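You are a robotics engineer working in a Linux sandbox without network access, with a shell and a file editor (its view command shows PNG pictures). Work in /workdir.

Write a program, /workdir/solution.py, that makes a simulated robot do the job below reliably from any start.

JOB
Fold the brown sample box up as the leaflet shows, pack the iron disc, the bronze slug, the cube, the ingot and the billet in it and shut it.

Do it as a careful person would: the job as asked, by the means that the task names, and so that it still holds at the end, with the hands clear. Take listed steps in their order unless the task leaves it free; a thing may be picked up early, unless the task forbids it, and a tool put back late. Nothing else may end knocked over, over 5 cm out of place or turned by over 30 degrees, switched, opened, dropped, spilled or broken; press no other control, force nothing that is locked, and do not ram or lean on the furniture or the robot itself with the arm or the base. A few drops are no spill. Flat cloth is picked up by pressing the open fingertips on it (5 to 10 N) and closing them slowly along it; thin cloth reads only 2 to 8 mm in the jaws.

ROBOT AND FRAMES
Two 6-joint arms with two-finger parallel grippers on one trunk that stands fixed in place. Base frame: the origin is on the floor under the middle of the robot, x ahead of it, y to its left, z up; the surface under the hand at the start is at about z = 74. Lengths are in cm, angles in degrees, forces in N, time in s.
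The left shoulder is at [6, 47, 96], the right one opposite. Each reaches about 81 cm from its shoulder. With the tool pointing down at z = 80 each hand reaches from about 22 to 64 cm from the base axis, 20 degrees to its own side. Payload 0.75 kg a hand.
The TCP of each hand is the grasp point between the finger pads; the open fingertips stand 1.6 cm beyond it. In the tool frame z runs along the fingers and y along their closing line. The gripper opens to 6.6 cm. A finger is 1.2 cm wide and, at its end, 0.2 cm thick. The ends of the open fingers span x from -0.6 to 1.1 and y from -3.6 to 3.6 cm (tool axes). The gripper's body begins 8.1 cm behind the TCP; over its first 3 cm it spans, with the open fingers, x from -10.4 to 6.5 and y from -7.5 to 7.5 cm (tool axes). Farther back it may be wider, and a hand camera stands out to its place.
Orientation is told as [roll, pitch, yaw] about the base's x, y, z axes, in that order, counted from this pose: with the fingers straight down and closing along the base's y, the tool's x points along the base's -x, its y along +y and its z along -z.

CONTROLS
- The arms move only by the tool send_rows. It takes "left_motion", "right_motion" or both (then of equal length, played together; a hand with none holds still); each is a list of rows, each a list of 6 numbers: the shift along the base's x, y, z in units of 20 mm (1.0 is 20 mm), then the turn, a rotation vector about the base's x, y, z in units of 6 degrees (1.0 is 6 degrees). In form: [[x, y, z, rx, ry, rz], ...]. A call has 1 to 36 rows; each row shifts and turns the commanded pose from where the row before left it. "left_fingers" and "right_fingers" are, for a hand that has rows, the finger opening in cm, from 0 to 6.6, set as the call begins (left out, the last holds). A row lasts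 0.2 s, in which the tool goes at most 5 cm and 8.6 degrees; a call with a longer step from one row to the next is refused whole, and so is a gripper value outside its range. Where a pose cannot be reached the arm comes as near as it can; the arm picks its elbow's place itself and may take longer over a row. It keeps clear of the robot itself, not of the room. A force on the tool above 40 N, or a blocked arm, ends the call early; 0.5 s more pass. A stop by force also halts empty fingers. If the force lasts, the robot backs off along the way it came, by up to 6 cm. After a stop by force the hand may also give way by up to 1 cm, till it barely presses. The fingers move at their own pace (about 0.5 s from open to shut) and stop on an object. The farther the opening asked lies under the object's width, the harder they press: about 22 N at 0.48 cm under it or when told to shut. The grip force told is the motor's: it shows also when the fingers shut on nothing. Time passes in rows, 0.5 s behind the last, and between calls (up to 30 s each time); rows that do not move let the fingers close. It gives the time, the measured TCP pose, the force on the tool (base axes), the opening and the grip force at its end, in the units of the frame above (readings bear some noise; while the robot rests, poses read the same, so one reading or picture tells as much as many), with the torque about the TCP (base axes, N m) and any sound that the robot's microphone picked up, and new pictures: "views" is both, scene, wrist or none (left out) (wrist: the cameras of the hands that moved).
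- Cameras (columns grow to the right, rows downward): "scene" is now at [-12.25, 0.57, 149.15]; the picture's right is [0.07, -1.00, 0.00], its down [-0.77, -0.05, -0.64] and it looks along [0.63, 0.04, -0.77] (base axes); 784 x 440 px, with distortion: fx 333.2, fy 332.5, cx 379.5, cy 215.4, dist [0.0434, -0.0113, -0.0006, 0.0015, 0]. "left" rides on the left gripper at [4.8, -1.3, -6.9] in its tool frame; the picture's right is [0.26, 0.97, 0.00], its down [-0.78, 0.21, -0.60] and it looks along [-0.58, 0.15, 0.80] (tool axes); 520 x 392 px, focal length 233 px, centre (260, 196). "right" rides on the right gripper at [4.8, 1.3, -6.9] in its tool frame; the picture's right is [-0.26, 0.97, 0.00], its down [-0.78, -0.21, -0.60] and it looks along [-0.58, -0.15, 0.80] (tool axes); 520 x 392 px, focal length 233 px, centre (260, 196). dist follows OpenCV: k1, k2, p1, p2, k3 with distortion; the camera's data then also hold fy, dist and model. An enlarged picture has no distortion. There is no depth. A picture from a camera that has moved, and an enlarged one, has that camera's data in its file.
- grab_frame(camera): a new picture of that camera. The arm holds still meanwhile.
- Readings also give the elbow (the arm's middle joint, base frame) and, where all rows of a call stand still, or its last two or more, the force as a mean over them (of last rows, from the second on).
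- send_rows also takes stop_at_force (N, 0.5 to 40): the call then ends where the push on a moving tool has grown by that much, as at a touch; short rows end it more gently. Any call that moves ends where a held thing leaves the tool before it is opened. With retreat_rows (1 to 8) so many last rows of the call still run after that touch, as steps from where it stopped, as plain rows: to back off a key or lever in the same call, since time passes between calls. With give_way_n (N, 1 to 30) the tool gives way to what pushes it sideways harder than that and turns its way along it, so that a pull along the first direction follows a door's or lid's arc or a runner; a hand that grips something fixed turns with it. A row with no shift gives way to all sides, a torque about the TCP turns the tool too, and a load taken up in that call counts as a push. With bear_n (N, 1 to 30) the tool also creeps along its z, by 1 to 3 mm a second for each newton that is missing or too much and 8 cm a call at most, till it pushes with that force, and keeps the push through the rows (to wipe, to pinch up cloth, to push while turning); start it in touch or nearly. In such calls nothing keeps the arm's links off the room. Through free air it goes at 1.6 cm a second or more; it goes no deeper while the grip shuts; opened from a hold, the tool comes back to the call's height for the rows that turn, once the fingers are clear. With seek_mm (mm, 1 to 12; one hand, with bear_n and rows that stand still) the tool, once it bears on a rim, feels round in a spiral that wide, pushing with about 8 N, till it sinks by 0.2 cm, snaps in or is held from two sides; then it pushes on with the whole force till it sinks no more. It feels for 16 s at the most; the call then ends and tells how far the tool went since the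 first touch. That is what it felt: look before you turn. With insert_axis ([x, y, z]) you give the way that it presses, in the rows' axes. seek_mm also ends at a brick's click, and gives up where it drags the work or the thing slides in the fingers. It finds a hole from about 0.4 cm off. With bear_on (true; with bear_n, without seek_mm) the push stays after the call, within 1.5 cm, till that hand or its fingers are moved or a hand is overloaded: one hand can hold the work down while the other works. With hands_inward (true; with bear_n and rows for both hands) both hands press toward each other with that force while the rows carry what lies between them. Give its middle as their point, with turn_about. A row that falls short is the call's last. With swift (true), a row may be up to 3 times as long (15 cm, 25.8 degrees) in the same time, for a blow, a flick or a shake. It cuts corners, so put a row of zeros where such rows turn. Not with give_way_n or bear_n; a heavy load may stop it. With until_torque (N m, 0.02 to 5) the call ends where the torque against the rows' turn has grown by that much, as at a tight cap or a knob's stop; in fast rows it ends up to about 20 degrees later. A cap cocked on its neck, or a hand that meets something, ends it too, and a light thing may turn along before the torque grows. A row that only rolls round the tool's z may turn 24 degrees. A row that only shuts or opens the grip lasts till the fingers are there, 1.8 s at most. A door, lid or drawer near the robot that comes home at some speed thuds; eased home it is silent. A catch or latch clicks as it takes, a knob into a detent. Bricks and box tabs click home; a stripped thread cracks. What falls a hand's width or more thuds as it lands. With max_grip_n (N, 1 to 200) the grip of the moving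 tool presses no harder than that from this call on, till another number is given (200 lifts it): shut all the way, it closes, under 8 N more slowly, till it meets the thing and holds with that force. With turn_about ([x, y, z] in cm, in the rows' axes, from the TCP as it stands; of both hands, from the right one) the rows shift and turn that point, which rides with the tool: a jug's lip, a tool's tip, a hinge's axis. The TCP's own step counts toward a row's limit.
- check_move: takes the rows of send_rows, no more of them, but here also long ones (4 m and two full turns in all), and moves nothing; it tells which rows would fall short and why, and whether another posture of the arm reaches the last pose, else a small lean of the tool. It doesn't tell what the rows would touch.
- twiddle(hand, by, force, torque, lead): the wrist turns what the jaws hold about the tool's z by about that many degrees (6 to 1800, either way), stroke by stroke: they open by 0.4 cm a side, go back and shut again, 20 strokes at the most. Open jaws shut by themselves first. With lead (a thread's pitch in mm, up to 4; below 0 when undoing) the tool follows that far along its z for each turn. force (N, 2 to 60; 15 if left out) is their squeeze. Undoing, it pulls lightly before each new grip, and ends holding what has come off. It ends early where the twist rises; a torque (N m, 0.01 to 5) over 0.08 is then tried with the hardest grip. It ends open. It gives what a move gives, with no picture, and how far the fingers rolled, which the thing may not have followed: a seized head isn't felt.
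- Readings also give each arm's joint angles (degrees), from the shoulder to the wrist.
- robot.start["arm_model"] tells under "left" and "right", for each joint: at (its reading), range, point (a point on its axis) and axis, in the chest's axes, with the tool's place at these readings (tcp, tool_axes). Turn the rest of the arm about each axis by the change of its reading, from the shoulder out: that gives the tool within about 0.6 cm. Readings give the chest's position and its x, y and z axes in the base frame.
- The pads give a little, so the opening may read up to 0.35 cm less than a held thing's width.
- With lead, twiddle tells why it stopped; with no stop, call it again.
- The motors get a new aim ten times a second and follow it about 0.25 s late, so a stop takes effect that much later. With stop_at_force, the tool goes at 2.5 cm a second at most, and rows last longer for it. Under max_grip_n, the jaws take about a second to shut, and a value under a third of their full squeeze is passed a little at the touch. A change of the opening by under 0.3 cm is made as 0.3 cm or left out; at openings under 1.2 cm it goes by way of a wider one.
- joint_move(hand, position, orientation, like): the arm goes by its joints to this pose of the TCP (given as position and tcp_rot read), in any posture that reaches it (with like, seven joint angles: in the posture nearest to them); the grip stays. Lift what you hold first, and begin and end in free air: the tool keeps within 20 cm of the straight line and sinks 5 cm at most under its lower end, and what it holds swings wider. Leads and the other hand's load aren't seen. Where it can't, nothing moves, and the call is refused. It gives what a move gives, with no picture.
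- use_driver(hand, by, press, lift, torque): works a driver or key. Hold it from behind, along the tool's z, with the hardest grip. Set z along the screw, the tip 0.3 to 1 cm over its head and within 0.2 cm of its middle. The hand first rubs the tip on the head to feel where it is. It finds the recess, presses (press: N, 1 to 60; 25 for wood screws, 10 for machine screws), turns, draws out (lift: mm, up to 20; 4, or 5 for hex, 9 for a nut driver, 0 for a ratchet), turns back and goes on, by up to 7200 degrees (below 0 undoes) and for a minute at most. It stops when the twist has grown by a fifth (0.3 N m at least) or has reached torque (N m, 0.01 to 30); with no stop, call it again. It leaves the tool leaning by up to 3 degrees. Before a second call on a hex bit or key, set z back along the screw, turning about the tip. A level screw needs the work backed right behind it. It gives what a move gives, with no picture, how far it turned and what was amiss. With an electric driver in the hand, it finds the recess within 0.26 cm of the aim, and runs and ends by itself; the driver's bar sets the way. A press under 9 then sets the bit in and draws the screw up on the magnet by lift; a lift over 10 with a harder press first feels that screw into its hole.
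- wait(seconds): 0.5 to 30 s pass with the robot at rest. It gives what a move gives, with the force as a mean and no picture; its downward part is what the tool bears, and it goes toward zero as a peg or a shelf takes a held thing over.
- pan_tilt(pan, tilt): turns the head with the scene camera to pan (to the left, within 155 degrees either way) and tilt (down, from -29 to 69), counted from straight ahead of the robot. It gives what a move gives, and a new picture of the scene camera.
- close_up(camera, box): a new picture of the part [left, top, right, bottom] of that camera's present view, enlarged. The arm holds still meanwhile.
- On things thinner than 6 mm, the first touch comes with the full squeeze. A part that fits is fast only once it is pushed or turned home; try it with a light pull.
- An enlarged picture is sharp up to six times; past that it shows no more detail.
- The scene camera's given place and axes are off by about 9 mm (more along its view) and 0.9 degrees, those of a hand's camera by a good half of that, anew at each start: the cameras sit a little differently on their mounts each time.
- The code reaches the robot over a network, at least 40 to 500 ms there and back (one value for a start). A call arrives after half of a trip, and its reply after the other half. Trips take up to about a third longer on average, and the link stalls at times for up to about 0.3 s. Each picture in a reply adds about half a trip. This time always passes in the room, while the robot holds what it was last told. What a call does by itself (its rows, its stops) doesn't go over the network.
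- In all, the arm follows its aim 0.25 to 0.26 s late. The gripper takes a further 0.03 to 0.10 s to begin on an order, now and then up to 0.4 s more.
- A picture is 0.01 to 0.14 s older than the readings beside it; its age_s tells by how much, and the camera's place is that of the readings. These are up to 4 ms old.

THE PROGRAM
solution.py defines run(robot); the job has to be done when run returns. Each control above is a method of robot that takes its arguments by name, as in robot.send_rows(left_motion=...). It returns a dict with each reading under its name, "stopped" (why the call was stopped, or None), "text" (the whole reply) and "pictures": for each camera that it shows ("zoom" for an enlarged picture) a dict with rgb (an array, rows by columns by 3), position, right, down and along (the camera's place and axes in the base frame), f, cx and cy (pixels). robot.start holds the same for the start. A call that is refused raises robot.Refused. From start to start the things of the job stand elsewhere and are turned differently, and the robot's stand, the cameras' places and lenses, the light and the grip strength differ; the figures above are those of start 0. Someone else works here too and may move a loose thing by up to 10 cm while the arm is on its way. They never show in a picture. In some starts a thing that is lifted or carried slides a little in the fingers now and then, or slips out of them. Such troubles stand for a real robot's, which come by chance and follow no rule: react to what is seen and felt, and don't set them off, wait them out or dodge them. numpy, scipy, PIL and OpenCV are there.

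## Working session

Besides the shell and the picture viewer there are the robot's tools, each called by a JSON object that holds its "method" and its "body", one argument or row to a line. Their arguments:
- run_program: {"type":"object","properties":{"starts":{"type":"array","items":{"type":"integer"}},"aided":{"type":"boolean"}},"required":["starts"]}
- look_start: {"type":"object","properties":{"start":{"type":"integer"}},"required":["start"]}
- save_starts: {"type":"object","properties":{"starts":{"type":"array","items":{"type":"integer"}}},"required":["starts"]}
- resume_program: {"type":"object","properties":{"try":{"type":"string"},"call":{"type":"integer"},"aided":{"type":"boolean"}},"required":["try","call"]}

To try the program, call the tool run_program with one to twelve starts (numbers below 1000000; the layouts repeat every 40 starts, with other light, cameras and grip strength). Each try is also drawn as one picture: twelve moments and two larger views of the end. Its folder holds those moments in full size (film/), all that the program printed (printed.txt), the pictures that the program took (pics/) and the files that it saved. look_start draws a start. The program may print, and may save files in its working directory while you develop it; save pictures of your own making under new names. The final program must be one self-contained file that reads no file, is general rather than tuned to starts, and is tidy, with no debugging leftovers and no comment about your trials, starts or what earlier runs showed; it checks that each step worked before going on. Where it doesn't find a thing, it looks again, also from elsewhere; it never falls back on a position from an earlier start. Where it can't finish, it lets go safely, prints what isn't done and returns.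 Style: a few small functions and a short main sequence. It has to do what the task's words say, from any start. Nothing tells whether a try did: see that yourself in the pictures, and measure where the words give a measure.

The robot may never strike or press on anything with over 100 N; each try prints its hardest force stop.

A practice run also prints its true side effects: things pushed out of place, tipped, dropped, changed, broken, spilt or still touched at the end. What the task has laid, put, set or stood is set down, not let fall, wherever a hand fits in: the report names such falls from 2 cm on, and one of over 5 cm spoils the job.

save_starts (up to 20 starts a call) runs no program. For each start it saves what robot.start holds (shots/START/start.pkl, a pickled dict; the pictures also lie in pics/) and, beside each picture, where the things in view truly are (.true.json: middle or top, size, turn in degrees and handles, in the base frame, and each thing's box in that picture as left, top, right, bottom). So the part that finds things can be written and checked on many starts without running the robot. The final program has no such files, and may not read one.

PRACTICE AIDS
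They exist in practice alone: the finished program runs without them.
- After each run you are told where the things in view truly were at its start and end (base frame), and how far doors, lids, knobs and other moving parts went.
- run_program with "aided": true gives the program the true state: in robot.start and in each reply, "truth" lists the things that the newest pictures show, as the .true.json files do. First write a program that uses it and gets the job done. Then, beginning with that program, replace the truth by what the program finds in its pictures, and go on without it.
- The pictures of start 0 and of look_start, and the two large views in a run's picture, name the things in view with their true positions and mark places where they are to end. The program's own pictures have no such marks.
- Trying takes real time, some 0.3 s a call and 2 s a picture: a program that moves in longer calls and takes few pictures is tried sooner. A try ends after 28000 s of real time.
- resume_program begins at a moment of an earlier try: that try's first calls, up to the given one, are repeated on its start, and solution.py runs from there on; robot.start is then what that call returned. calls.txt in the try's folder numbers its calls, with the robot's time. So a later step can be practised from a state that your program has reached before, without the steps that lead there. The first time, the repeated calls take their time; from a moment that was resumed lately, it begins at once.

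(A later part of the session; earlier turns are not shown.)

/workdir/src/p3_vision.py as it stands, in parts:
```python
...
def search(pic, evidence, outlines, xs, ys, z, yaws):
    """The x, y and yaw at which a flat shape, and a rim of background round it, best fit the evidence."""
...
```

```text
truly, at the start (base frame, cm): brown sample box middle [40.6, -32.4, 74.1], turned -164.0 degrees; iron disc middle [48.8, -5.5, 75.9], turned -132.0 degrees; brown sample box inside top [40.6, -32.6, 74.3], turned -164.0 degrees; bronze slug middle [49.1, 3.5, 75.9], turned -125.0 degrees; cube middle [41.5, -1.3, 76.0], turned -118.0 degrees; ingot middle [41.8, 7.7, 75.9], turned -111.0 degrees; billet middle [34.2, 2.8, 75.9], turned -104.0 degrees; round robin board middle [43.4, 2.2, 74.5], turned -120.0 degrees; brown sample box right side middle [29.6, -35.6, 74.1], turned to 0.0 degrees (shut 90.0, open 0.0); brown sample box back wall middle [43.5, -42.4, 74.1], turned to -0.0 degrees (shut 90.0, open 0.0); brown sample box right back ear middle [32.6, -45.6, 74.1], turned to 0.0 degrees (shut 90.0, open 0.0); brown sample box front wall middle [37.7, -22.4, 74.1], turned to -0.0 degrees (shut 90.0, open 0.0); brown sample box right front ear middle [26.7, -25.4, 74.1], turned to -0.0 degrees (shut 90.0, open 0.0); brown sample box wall top middle [36.9, -19.9, 74.1], turned to -0.0 degrees (shut 90.0, open 0.0); brown sample box left side middle [51.6, -29.2, 74.1], turned to 0.0 degrees (shut 90.0, open 0.0); brown sample box inner wall middle [36.2, -17.5, 74.1], turned to 0.0 degrees (shut 90.0, open 0.0)
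truly, at the end (base frame, cm): brown sample box middle [37.4, -18.0, 74.1], turned 180.0 degrees; brown sample box inside top [37.4, -18.2, 74.3], turned 180.0 degrees; billet middle [33.0, -15.1, 75.2], turned -120.0 degrees; brown sample box right back ear middle [30.7, -25.9, 76.4], turned to 89.4 degrees (shut 90.0, open 0.0); brown sample box back wall middle [37.3, -26.3, 76.4], turned to 87.3 degrees (shut 90.0, open 0.0); brown sample box right lid wing middle [28.9, -18.5, 76.6], turned to 95.9 degrees (shut 90.0, open 0.0); brown sample box lid middle [37.4, -18.8, 78.3], turned to 95.1 degrees (shut 90.0, open 0.0); brown sample box right side middle [28.3, -18.0, 76.4], turned to 90.3 degrees (shut 90.0, open 0.0); brown sample box left lid wing middle [46.1, -18.6, 76.6], turned to 88.0 degrees (shut 90.0, open 0.0); brown sample box left side middle [46.5, -18.1, 76.4], turned to 89.8 degrees (shut 90.0, open 0.0)
truly, parts that move: brown sample box right side turns from 90 (shut) to 0 (open) degrees: 0 at the start, -0.1 to 141.1 on the way, 90.3 at the end; brown sample box back wall turns from 90 (shut) to 0 (open) degrees: -0 at the start, -1.4 to 87.3 on the way, 87.3 at the end; brown sample box right back ear turns from 90 (shut) to 0 (open) degrees: 0 at the start, -13.9 to 157.4 on the way, 89.4 at the end; brown sample box front wall turns from 90 (shut) to 0 (open) degrees: -0 at the start, -0 to 90.4 on the way, 89.4 at the end; brown sample box right front ear turns from 90 (shut) to 0 (open) degrees: -0 at the start, -13.9 to 126.2 on the way, 89.6 at the end; brown sample box wall top turns from 90 (shut) to 0 (open) degrees: -0 at the start, -0 to 98.2 on the way, 94.8 at the end; brown sample box left side turns from 90 (shut) to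 0 (open) degrees: 0 at the start, -0.8 to 139.8 on the way, 89.8 at the end; brown sample box inner wall turns from 90 (shut) to 0 (open) degrees: 0 at the start, 0 to 109 on the way, 84.2 at the end
#95 retry lay the blank out | real 1961s

start 46: the program ran to its end; ended at 937 s after 615 calls; force stops 0; side effects: none; picture: runs/102_start46/film.png
truly, at the start (base frame, cm): brown sample box middle [45.3, -25.9, 74.1], turned 130.0 degrees; iron disc middle [56.1, 12.7, 75.9], turned -25.0 degrees; brown sample box inside top [45.1, -26.0, 74.3], turned 130.0 degrees; bronze slug middle [47.3, 10.4, 75.9], turned -18.0 degrees; cube middle [54.1, 4.5, 76.0], turned -11.0 degrees; ingot middle [45.4, 2.2, 75.9], turned -4.0 degrees; billet middle [52.2, -3.7, 75.9], turned 3.0 degrees; brown sample box back wall middle [37.2, -32.5, 74.1], turned to -0.0 degrees (shut 90.0, open 0.0); brown sample box right back ear middle [30.0, -23.7, 74.1], turned to 0.0 degrees (shut 90.0, open 0.0); brown sample box right side middle [38.0, -17.1, 74.1], turned to 0.0 degrees (shut 90.0, open 0.0); brown sample box lid middle [29.6, -38.8, 74.1], turned to 0.0 degrees (shut 90.0, open 0.0); brown sample box right lid wing middle [22.7, -31.0, 74.1], turned to 0.0 degrees (shut 90.0, open 0.0); brown sample box left back ear middle [44.5, -41.3, 74.1], turned to 0.0 degrees (shut 90.0, open 0.0); brown sample box left side middle [52.5, -34.7, 74.1], turned to 0.0 degrees (shut 90.0, open 0.0); brown sample box front wall middle [53.3, -19.2, 74.1], turned to -0.0 degrees (shut 90.0, open 0.0); brown sample box right front ear middle [46.2, -10.3, 74.1], turned to -0.0 degrees (shut 90.0, open 0.0)
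truly, at the end (base frame, cm): brown sample box middle [36.4, -18.3, 74.1], turned 180.0 degrees; brown sample box inside top [36.4, -18.5, 74.3], turned 180.0 degrees; billet middle [32.2, -15.9, 75.2], turned -89.0 degrees; brown sample box right back ear middle [29.8, -26.2, 76.4], turned to 89.4 degrees (shut 90.0, open 0.0); brown sample box back wall middle [36.4, -26.6, 76.4], turned to 87.4 degrees (shut 90.0, open 0.0); brown sample box right lid wing middle [28.0, -18.8, 76.6], turned to 97.2 degrees (shut 90.0, open 0.0); brown sample box lid middle [36.4, -19.1, 78.3], turned to 95.0 degrees (shut 90.0, open 0.0); brown sample box right side middle [27.3, -18.3, 76.4], turned to 90.4 degrees (shut 90.0, open 0.0); brown sample box left lid wing middle [44.9, -18.8, 76.6], turned to 96.8 degrees (shut 90.0, open 0.0); brown sample box left side middle [45.6, -18.4, 76.4], turned to 89.6 degrees (shut 90.0, open 0.0)
truly, parts that move: brown sample box back wall turns from 90 (shut) to 0 (open) degrees: -0 at the start, -1.5 to 87.4 on the way, 87.4 at the end; brown sample box right back ear turns from 90 (shut) to 0 (open) degrees: 0 at the start, -13.4 to 156.1 on the way, 89.4 at the end; brown sample box right side turns from 90 (shut) to 0 (open) degrees: 0 at the start, 0 to 140.8 on the way, 90.4 at the end; brown sample box lid turns from 90 (shut) to 0 (open) degrees: 0 at the start, -2.8 to 95.1 on the way, 95 at the end; brown sample box right lid wing turns from 90 (shut) to 0 (open) degrees: 0 at the start, -0.2 to 172 on the way, 97.2 at the end; brown sample box left back ear turns from 90 (shut) to 0 (open) degrees: 0 at the start, -15.4 to 159.1 on the way, 89.4 at the end; brown sample box left side turns from 90 (shut) to 0 (open)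 degrees: 0 at the start, -0.6 to 141.8 on the way, 89.6 at the end; brown sample box front wall turns from 90 (shut) to 0 (open) degrees: -0 at the start, -0 to 89.9 on the way, 89.4 at the end
 | real 1896s

start 44: the program ran to its end; ended at 905 s after 610 calls; force stops 0; side effects: none; picture: runs/102_start44/film.png
truly, at the start (base frame, cm): brown sample box middle [45.2, -17.6, 74.1], turned 174.0 degrees; iron disc middle [44.6, 26.7, 75.9], turned 35.0 degrees; brown sample box inside top [45.1, -17.7, 74.3], turned 174.0 degrees; bronze slug middle [42.1, 18.0, 75.9], turned 42.0 degrees; cube middle [50.7, 20.9, 76.0], turned 49.0 degrees; ingot middle [48.2, 12.2, 75.9], turned 56.0 degrees; billet middle [56.8, 15.2, 75.9], turned 63.0 degrees; brown sample box right front ear middle [34.9, -5.8, 74.1], turned to -0.0 degrees (shut 90.0, open 0.0); brown sample box right side middle [33.8, -16.4, 74.1], turned to 0.0 degrees (shut 90.0, open 0.0); brown sample box front wall middle [46.2, -7.2, 74.1], turned to -0.0 degrees (shut 90.0, open 0.0); brown sample box wall top middle [46.5, -4.6, 74.1], turned to -0.0 degrees (shut 90.0, open 0.0); brown sample box inner wall middle [46.8, -2.1, 74.1], turned to 0.0 degrees (shut 90.0, open 0.0); brown sample box right back ear middle [32.8, -26.7, 74.1], turned to 0.0 degrees (shut 90.0, open 0.0); round robin board middle [48.0, 18.0, 74.5], turned 47.0 degrees; brown sample box back wall middle [44.1, -27.9, 74.1], turned to -0.0 degrees (shut 90.0, open 0.0); brown sample box left front ear middle [57.6, -8.1, 74.1], turned to -0.0 degrees (shut 90.0, open 0.0)
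truly, at the end (base frame, cm): brown sample box middle [36.1, -18.6, 74.1], turned 179.0 degrees; brown sample box inside top [36.1, -18.7, 74.3], turned 179.0 degrees; billet middle [31.6, -15.4, 75.2], turned 60.0 degrees; brown sample box right back ear middle [29.4, -26.4, 76.4], turned to 89.4 degrees (shut 90.0, open 0.0); brown sample box back wall middle [36.0, -26.8, 76.4], turned to 87.4 degrees (shut 90.0, open 0.0); brown sample box lid middle [36.1, -19.3, 78.3], turned to 95.0 degrees (shut 90.0, open 0.0); brown sample box right lid wing middle [27.6, -19.0, 76.6], turned to 96.4 degrees (shut 90.0, open 0.0); brown sample box right side middle [26.9, -18.5, 76.4], turned to 89.8 degrees (shut 90.0, open 0.0); brown sample box left lid wing middle [44.6, -19.1, 76.6], turned to 97.1 degrees (shut 90.0, open 0.0); brown sample box left side middle [45.3, -18.7, 76.4], turned to 89.8 degrees (shut 90.0, open 0.0); brown sample box wall top middle [36.2, -10.7, 78.6], turned to 94.8 degrees (shut 90.0, open 0.0)
truly, parts that move: brown sample box right front ear turns from 90 (shut) to 0 (open) degrees: -0 at the start, -18.7 to 127 on the way, 89.6 at the end; brown sample box right side turns from 90 (shut) to 0 (open) degrees: 0 at the start, 0 to 142.8 on the way, 89.8 at the end; brown sample box front wall turns from 90 (shut) to 0 (open) degrees: -0 at the start, -0 to 90 on the way, 89.4 at the end; brown sample box wall top turns from 90 (shut) to 0 (open) degrees: -0 at the start, -0 to 97.7 on the way, 94.8 at the end; brown sample box inner wall turns from 90 (shut) to 0 (open) degrees: 0 at the start, 0 to 110.2 on the way, 84.2 at the end; brown sample box right back ear turns from 90 (shut) to 0 (open) degrees: 0 at the start, -18.7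 to 157 on the way, 89.4 at the end; brown sample box back wall turns from 90 (shut) to 0 (open) degrees: -0 at the start, -1.4 to 87.8 on the way, 87.4 at the end; brown sample box left front ear turns from 90 (shut) to 0 (open) degrees: -0 at the start, -11.6 to 124.8 on the way, 89.6 at the end
 | real 1825s
```

```bash
cd /workdir; mkdir -p dev/good102 && cp src/*.py dev/good102/ && python3 - <<'E'
import glob,re
import numpy as np
H={}
for d in sorted(glob.glob('/workdir/runs/102_start*')):
    out=[];on=False; strokes=0
    for l in open(d+'/log.txt'):
        if 'STEP' in l:
            on=bool(re.search('fold the (left|right) wing',l)); step=l
            if on: out.append('|')
        if 'roll' in step and 'send l relax' in l: strokes+=1
        m=re.search(r'T hem (?:[lr]w (\S+))?.*? w (\S+)',l)
        if on and m: out.append(('%.0f'%float(m[1]) if m[1] else '-'))
        m=re.search(r'look \S+ \S+ (\S+) .* [lr]w (\S+)',l)
        if m and 'wing' in step: out.append('see %s yaw %s'%(m[2],m[1]) if on else 'cr '+m[2])
        m=re.search(r'match (.*) (hand|scene) (\S+)',l)
        if m: H.setdefault((m[1],m[2]),[]).append(float(m[3]))
    print(d.split('start')[1],'strokes',strokes-1,' '.join(out))
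for k,v in sorted(H.items()): print(k,len(v),np.sort(v)[:6],np.median(v))
E
```

```text
Traceback (most recent call last):
  File "<stdin>", line 10, in <module>
NameError: name 'step' is not defined
```

View /workdir/runs/102_start40/film.png

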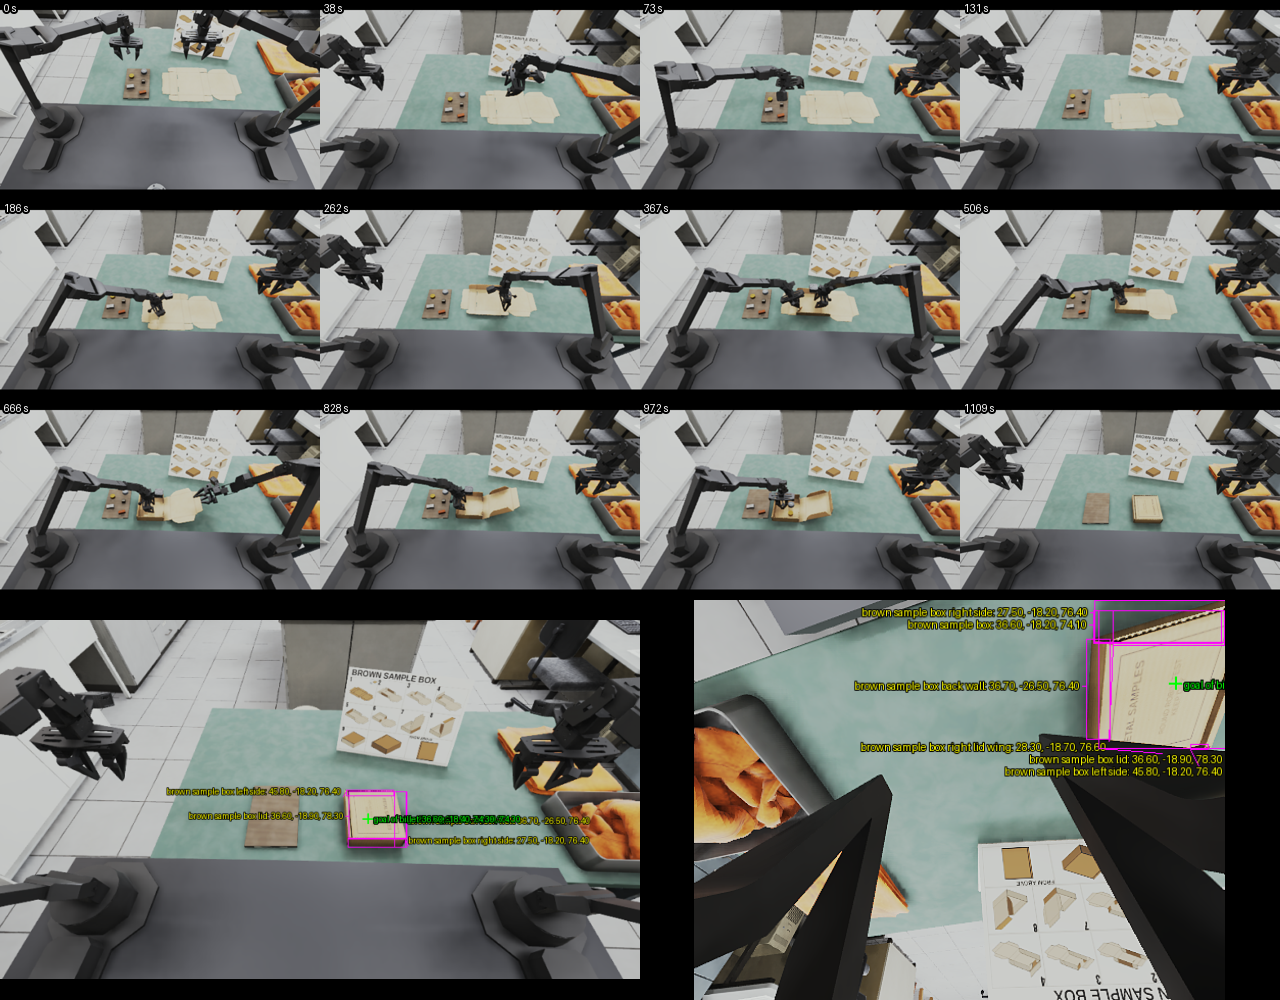

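```bash
cd /workdir && ls && wc -l src/*.py && cat build.py && cat src/p1_geometry.py src/p2_arms.py
```

```text
build.py
dev
geo.py
mont.py
pics
rect.py
runs
shots
show_true.py
solution.py
src
start0
  181 src/p1_geometry.py
  204 src/p2_arms.py
  356 src/p3_vision.py
  123 src/p4_calibrate.py
  173 src/p5_moves.py
  306 src/p6_fold.py
  186 src/p7_main.py
 1529 total
import glob,sys
src=''.join(open(f).read() for f in sorted(glob.glob('/workdir/src/p*.py')))
open('/workdir/dev/prog.py','w').write(src)
if 'final' in sys.argv: open('/workdir/solution.py','w').write(src)
print(src.count('\n'),'lines')
"""Fold the sample box, pack the five samples and shut the lid.

Lengths are in cm, angles in degrees, forces in N.  Poses are 4 x 4 matrices.  The box's own frame has its origin
under the middle of its floor, y toward the lid and x toward its right side.
"""
from collections import namedtuple

import cv2
import numpy as np
from scipy.optimize import least_squares
from scipy.spatial import KDTree
from scipy.spatial.transform import Rotation

X, Y, Z = np.eye(3)
inv = np.linalg.inv
rng = np.random.default_rng(0)

TABLE = 74.0
DECK_EDGE, DECK_TOP = 19.5, 83.3
CARD = 0.29


class Trouble(Exception):
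    """A move did not go as planned; the step may be tried again."""


class Unfinished(Exception):
    """A step could not be done."""


# ---------------------------------------------------------------- poses

def unit(v):
    return np.asarray(v, float) / np.linalg.norm(v)


def wrap(deg):
    return (deg + 180) % 360 - 180


def rot(axis, deg):
    x, y, z = unit(axis)
    K = np.array([[0, -z, y], [z, 0, -x], [-y, x, 0]])
    t = np.radians(deg)[..., None, None]
    return np.eye(3) + np.sin(t) * K + (1 - np.cos(t)) * (K @ K)


def pose(p, R=np.eye(3)):
    T = np.zeros(R.shape[:-2] + (4, 4))
    T[..., :3, :3], T[..., :3, 3], T[..., 3, 3] = R, p, 1
    return T


def flat(x, y, yaw, z=TABLE):
    x, y, yaw, z = np.broadcast_arrays(x, y, yaw, z)
    return pose(np.stack([x, y, z], -1), rot(Z, yaw))


def apply(T, p):
    p = np.asarray(p, float)
    return p @ np.swapaxes(T[..., :3, :3], -1, -2) + (T[..., :3, 3] if T.ndim == 2 else T[..., None, :3, 3])


def shift(T, d):
    return pose(T[:3, 3] + d, T[:3, :3])


def motion(v):
    return pose(v[:3], Rotation.from_rotvec(v[3:], degrees=True).as_matrix())


def between(A, B):
    return np.r_[B[:3, 3] - A[:3, 3], Rotation.from_matrix(B[:3, :3] @ A[:3, :3].T).as_rotvec(degrees=True)]


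def blend(A, B, t):
    D = motion(between(A, B) * t)
    return pose(A[:3, 3] + D[:3, 3], D[:3, :3] @ A[:3, :3])


def apart(A, B):
    """Distance and angle between two poses."""
    return np.linalg.norm(between(A, B).reshape(2, 3), axis=1)


def count(A, B, step, deg):
    return int((apart(A, B) / (step, deg)).max()) + 1


def axes(fingers, closing):
    return np.column_stack([np.cross(closing, fingers), closing, fingers])


def lean(toward, tilt, closing):
    """Fingers down, closing along one compass direction, with the wrist leaning toward another."""
    return rot(rot(Z, toward) @ Y, tilt) @ axes(-Z, rot(Z, closing) @ X)


def tip(p, R, y=0):
    """The tool pose that puts the fingertips' middle, or a fingertip at y in the tool's frame, on p."""
    return pose(np.asarray(p, float) - R @ (.35, y, 1.7), R)


# ---------------------------------------------------------------- the box

def mirrored(half):
    return half + [(-x, y) for x, y in half[::-1]]


def sided(s, points):
    return [(s * x, y) for x, y in points[::s]]


SIDE = {1: 'right', -1: 'left'}
HINGES = {'front wall': ('floor', -Y, 8.16), 'wall top': ('front wall', -Y, 12.66),
          'inner wall': ('wall top', -Y, 13.34), 'back wall': ('floor', Y, 8.16),
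          'lid': ('back wall', Y, 12.66), 'flap': ('lid', Y, 27.9)}
PARTS = [('floor', mirrored([(9.15, -8.16), (9.15, 8.16)])),
         ('front wall', mirrored([(9.2, -12.66), (9.2, -8.16)])),
         ('wall top', mirrored([(8.82, -13.34), (8.82, -12.66)])),
         ('inner wall', mirrored([(8.57, -17.55), (8.82, -13.34)])),
         ('back wall', mirrored([(9.12, 8.16), (9.12, 12.66)])),
         ('lid', mirrored([(8.77, 12.66), (8.77, 27.9)])),
         ('flap', mirrored([(8.2, 27.9), (7.05, 31.5)]))]
for _s, _n in SIDE.items():
    HINGES.update({f'{_n} side': ('floor', _s * X, 9.15), f'{_n} wing': ('lid', _s * X, 8.8),
                   f'{_n} front ear': (f'{_n} side', -Y, 7.82), f'{_n} back ear': (f'{_n} side', Y, 7.82)})
    PARTS += [(name, sided(_s, points)) for name, points in (
        ('inner wall', [(3.35, -17.55), (3.5, -17.87), (6.6, -17.87), (6.75, -17.55)]),
        (f'{_n} side', [(9.15, -7.85), (13.63, -7.85), (13.63, 7.85), (9.15, 7.85)]),
        (f'{_n} front ear', [(9.45, -7.85), (9.45, -13.62), (12.43, -13.62), (13.43, -11.65), (13.43, -7.85)]),
        (f'{_n} back ear', [(9.45, 7.85), (13.43, 7.85), (13.43, 11.05), (12.43, 13), (9.45, 13)]),
        (f'{_n} wing', [(8.77, 13.25), (9.4, 13.4), (10.2, 14), (11.1, 15), (12.35, 17.25), (12.35, 25.75),
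                        (8.77, 27.15)]))]
PANELS = ['floor'] + list(HINGES)


def bend(name, deg):
    _, out, distance = HINGES[name]
    R, point = rot(np.cross(out, Z), deg), out * distance + Z * CARD / 2
    return pose(point - R @ point, R)


def frames(box):
    """Where each panel's part of the flat blank has gone.  The values in box may be arrays."""
    F = {'floor': flat(box['x'], box['y'], box['yaw'])}
    for name, (parent, _, _) in HINGES.items():
        F[name] = F[parent] @ bend(name, box[name])
    return F


def prism(outline, height):
    return np.array([(x, y, z) for z in (0, height) for x, y in outline])


def panel_at(points):
    """Index of the panel at these points of the flat blank, or -1."""
    cells = np.clip(points[..., :2] * 20 + 700.5, 0, 1399).astype(int)
    return PLAN[cells[..., 1], cells[..., 0]]


def cut_edges(gap, step):
    """Points, outward normals and panels along the edges that have this much air beside them."""
    found = []
    for name, outline in PARTS:
        corners = np.c_[outline, np.full(len(outline), CARD / 2)]
        for a, b in zip(corners, np.roll(corners, -1, 0)):
            n = int(np.linalg.norm(b - a) / step)
            found += [np.r_[a + (b - a) * (i + .5) / n, unit(np.cross(b - a, Z)), PANELS.index(name)] for i in range(n)]
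    E = np.array(found)
    E = E[(panel_at(E[:, :3] + .15 * E[:, 3:6]) < 0) & (panel_at(E[:, :3] + gap * E[:, 3:6]) < 0)]
    return E[:, :3], E[:, 3:6], E[:, 6].astype(int)


PLAN = np.full((1400, 1400), -1, np.int8)
for _name, _outline in PARTS:
    cv2.fillConvexPoly(PLAN, np.int32(np.round(np.array(_outline) * 20 + 700)), PANELS.index(_name))
SOLIDS = [(name, prism(outline, CARD)) for name, outline in PARTS]
CUTS = cut_edges(.15, .4)
RIM = cut_edges(.9, .35)


# ---------------------------------------------------------------- the arms

DOWN = np.diag([-1.0, 1.0, -1.0])
JOINT_AXES = (Z, Y, Y, Z, Y, Z)
LINKS = np.array([[0, 0, 0], [5.95, 0, 30], [0, 0, 30], [0, 0, 0], [0, 0, 0], [0, 0, 19.97]])
LIMITS = np.array([[-175, -104, 2, -175, -105, -175], [175, 70, 178, 175, 126, 175]])
STIFFNESS = np.array([2.5, 6, 6, 1.2, 2.5, .3])
HAND_SPHERES = np.array([[-.5, -5, -8, 3.5], [-.5, 0, -8, 3.5], [-.5, 5, -8, 3.5], [4.3, 0, -8, 2.5],
                         [-8, 0, -11, 3.5], [0, 0, -13, 4], [0, 0, -19, 4]])


class Arm:
    """Kinematics of one arm, and the orders that make its soft joints reach a pose and push with a force."""

    def __init__(self, name, reply):
        self.name, self.side = name, 1 if name == 'left' else -1
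        self.signs = np.array([-self.side, 1, 1, -self.side, 1, -self.side])
        self.shoulder = np.array([6, 47 * self.side, 96.0])
        self.base, self.offsets, self.slack = np.eye(4), np.zeros(6), np.zeros(6)
        self.other = self.holding = self.mount = self.gain = None
        self.read(reply)
        self.settle()

    def read(self, reply):
        R = Rotation.from_euler('xyz', reply[self.name + '_tcp_rot'], degrees=True).as_matrix()
        self.told = pose(reply[self.name + '_position'], R @ DOWN)
        near = np.delete(reply[self.name + '_joint angles'], 2) * self.signs
        self.q = self.ik(self.base @ self.told, near) + self.offsets
        self.at, self.width = self.fk(self.q), reply[self.name + '_gripper_width']

    def correct(self, base, offsets):
        self.q, self.q_aim = (q + offsets - self.offsets for q in (self.q, self.q_aim))
        self.base, self.offsets = base, offsets
        self.at, self.aim = self.fk(self.q), self.fk(self.q_aim)

    def settle(self):
        self.command, self.q_aim, self.aim, self.push = self.told, self.q, self.at, np.zeros(3)

    def chain(self, q):
        R, points, directions = self.base[:3, :3], [apply(self.base, self.shoulder)], []
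        for axis, deg, link in zip(JOINT_AXES, q, LINKS):
            directions.append(R @ axis)
            R = R @ rot(axis, deg)
            points.append(points[-1] + R @ link)
        return pose(points[-1], R), np.array(points[:-1]), np.array(directions)

    def fk(self, q):
        return self.chain(q)[0]

    def ik(self, T, near):
        T = inv(self.base) @ T
        wrist = T[:3, 3] - LINKS[5, 2] * T[:3, 2] - self.shoulder
        a, b = np.linalg.norm(LINKS[1:3], axis=1)
        d = min(np.linalg.norm(wrist), a + b - 1e-3)
        slope = np.arctan2(np.hypot(*wrist[:2]), wrist[2])
        upper = slope - np.arccos((a * a + d * d - b * b) / (2 * a * d)) - np.arctan2(LINKS[1, 0], LINKS[1, 2])
        fore = slope + np.arccos((b * b + d * d - a * a) / (2 * b * d))
        q = np.degrees([np.arctan2(wrist[1], wrist[0]), upper, fore - upper])
        M = (rot(Z, q[0]) @ rot(Y, q[1] + q[2])).T @ T[:3, :3]
        e = np.degrees([np.arctan2(M[1, 2], M[0, 2]), np.arccos(np.clip(M[2, 2], -1, 1)),
                        np.arctan2(M[2, 1], -M[2, 0])])
        both = [np.r_[q, near[3:] + wrap(w - near[3:])] for w in (e, e * [1, -1, 1] + [180, 0, 180])]
        return min(both, key=lambda q: np.abs(q - near).sum())

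    def order(self, q):
        """Motor angles that make up for the joints' offsets, sag, play and give."""
        T, points, directions = self.chain(q)
        reach = np.linalg.norm((points[4] - points[0])[:2])
        levers = np.cross(directions, T[:3, 3] - points)
        sag = np.array([0, .2 + .0235 * reach, .37, -.02 * levers[3, 2], -.1, 0])
        play = np.array([.18, .55 + .0135 * reach, .5, .22, .33, .2])
        give = levers @ self.push / 100 / STIFFNESS
        load = np.clip(give / .15, -1, 1)
        self.slack = np.clip(self.slack + (q - self.q_aim) / .15, -1, 1) * (1 - abs(load)) + load
        self.q_aim, self.aim = q, T
        return q - self.offsets - sag + play * self.slack + give

    def rows(self, T):
        last, self.command = self.command, inv(self.base) @ self.fk(self.order(self.ik(T, self.q_aim)))
        n = count(last, self.command, 4.8, 8.4)
        return [(between(last, self.command) / [2, 2, 2, 6, 6, 6] / n).tolist()] * n

    def leeway(self, Q):
        return min((Q - self.offsets - LIMITS[0]).min(), (LIMITS[1] - Q + self.offsets).min())

    def spheres(self, q, width):
        """Centres and radii that enclose the hand, the fingers and the forearm."""
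        T, points, _ = self.chain(q)
        fingers = [s for k in (1, -1) for s in ([0, k * (width / 2 + 1.2), -3.5, 2.2], [.3, k * (width / 2 + .4), 0, 1])]
        hand = np.vstack([HAND_SPHERES, fingers])
        forearm = [points[4] + (points[2] - points[4]) * t for t in (.2, .4, .6)]
        return np.vstack([apply(T, hand[:, :3]), forearm]), np.r_[hand[:, 3], 4, 4, 4]


class Rig:
    """The robot's two arms, and what is known of the things in front of them."""

    def __init__(self, robot):
        self.robot, self.reply = robot, robot.start
        self.left, self.right = Arm('left', self.reply), Arm('right', self.reply)
        self.left.other, self.right.other = self.right, self.left
        self.box, self.samples, self.changing, self.leaflet_x = {}, {}, {}, 55
        self.eye, self.board, self.board_home, self.clicks, self.felt = None, None, None, 0, set()

    def call(self, control, h=None, **arguments):
        try:
            self.reply = getattr(self.robot, control)(**arguments)
        except self.robot.Refused as refusal:
            if h:
                h.settle()
            raise Trouble(f'refused: {refusal}')
        self.clicks += 'click' in self.reply['text']
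        if h:
            self.left.read(self.reply)
            self.right.read(self.reply)
            if self.reply['stopped'] or 'out of reach' in self.reply['text']:
                h.settle()
                raise Trouble(self.reply['stopped'] or f'the {h.name} arm fell short')
        return self.reply

    def wait(self, seconds):
        self.call('wait', seconds=seconds)

    def move(self, h, *steps, width=None, step=2.5, **options):
        """Straight through poses; a (pose, force) pair also changes the force that the hand pushes with."""
        rows = []
        for item in steps:
            T, force = item if isinstance(item, tuple) else (item, h.push)
            start, before = h.aim, h.push
            n = max(count(start, T, step, min(6, 6 * step)), int(np.linalg.norm(force - before) / 6) + 1)
            for t in np.arange(1, n + 1) / n:
                h.push = before + (force - before) * t
                rows += h.rows(blend(start, T, t))
        if width is not None:
            options[h.name + '_fingers'] = float(width)
        for i in range(0, len(rows), 36):
            self.call('send_rows', h, **{h.name + '_motion': rows[i:i + 36]}, **options)

    def grip(self, h, width, rows=3, **options):
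        self.move(h, *[h.aim] * rows, width=width, **options)

    def jump(self, h, q):
        h.push = np.zeros(3)
        motors = h.order(q)
        h.command = inv(h.base) @ h.fk(motors)
        angles = Rotation.from_matrix(h.command[:3, :3] @ DOWN).as_euler('xyz', degrees=True)
        self.call('joint_move', h, hand=h.name, position=h.command[:3, 3].tolist(), orientation=angles.tolist(),
                  like=np.insert(motors * h.signs, 2, 0).tolist())

    def room(self, h, Q, width, things=None):
        """Least clearance of the arm in the postures Q from the other arm, the deck, the table and the leaflet."""
        C, r = map(np.concatenate, zip(*[h.spheres(q, width) for q in Q]))
        D, s = h.other.spheres(h.other.q, h.other.width)
        x, y, z = C.T
        gaps = [(np.linalg.norm(C[:, None] - D, axis=2) - s).min(1),
                np.hypot(np.maximum(x - DECK_EDGE, 0), np.maximum(z - DECK_TOP, 0)) - 2,
                np.where(r > 2.3, z - TABLE, 99),
                np.maximum(.85 * (self.leaflet_x - x) + .5 * (z - TABLE) + 1, y - 10)]
        if things is not None:
            gaps.append(np.linalg.norm(C[:, None] - things, axis=2).min(1) - 1)
        return (np.min(gaps, 0) - r).min()

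    def margin(self, h, path, width):
        """How far from limits and obstacles the best posture stays along the path, and where it begins."""
        best = -np.inf, None
        for wrist in (60, -60):
            Q = [np.array([0, 0, 0, 0, wrist, 0.0])]
            for T in path:
                Q.append(h.ik(T, Q[-1]))
            Q = np.array(Q[1:])
            margin = min(20, h.leeway(Q), np.abs(Q[:, 4]).min() - 10, Q[:, 2].min() - 30)
            if margin > max(best[0], -10):
                best = max(best, (min(margin, 6 * self.room(h, Q, width)), Q[0]), key=lambda b: b[0])
        return best

    def travel(self, h, q):
        """By the joints to a posture, with a detour where the direct way is tight."""
        things = box_points(self.box) if self.box else None
        needed = min(2, self.room(h, [h.q_aim, q], h.width, things) - .3)
        for out, up in ((0, 0), (0, 7), (8, 3), (8, 12), (16, 5), (16, 18), (26, 10), (30, 22)):
            way = [h.ik(shift(h.fk(p), [0, out * h.side, up]), p) for p in (h.q_aim, q) if up] + [q]
            Q = np.vstack([np.linspace(a, b, 13)[1:] for a, b in zip([h.q_aim] + way, way)])
            if h.leeway(Q) > -1 and self.room(h, Q, h.width, things) > needed:
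                for p in way:
                    self.jump(h, p)
                return
        raise Trouble(f'no free way for the {h.name} arm')

    def approach(self, h, path, options, width=5):
        """Take the option whose path the arm follows best, go to where that path begins and return the option."""
        margins = [self.margin(h, path(option), width) for option in options]
        i = np.argmax([m - .3 * i for i, (m, _) in enumerate(margins)])
        if margins[i][0] < -5:
            raise Trouble(f"out of the {h.name} arm's reach")
        self.travel(h, margins[i][1])
        return options[i]


def box_points(box, step=1.5):
    F = frames(box)
    grid = np.mgrid[-13.5:14:step, -17.5:32:step, 0:1].reshape(3, -1).T
    return np.vstack([apply(F[name], grid[panel_at(grid) == i]) for i, name in enumerate(PANELS)])
```

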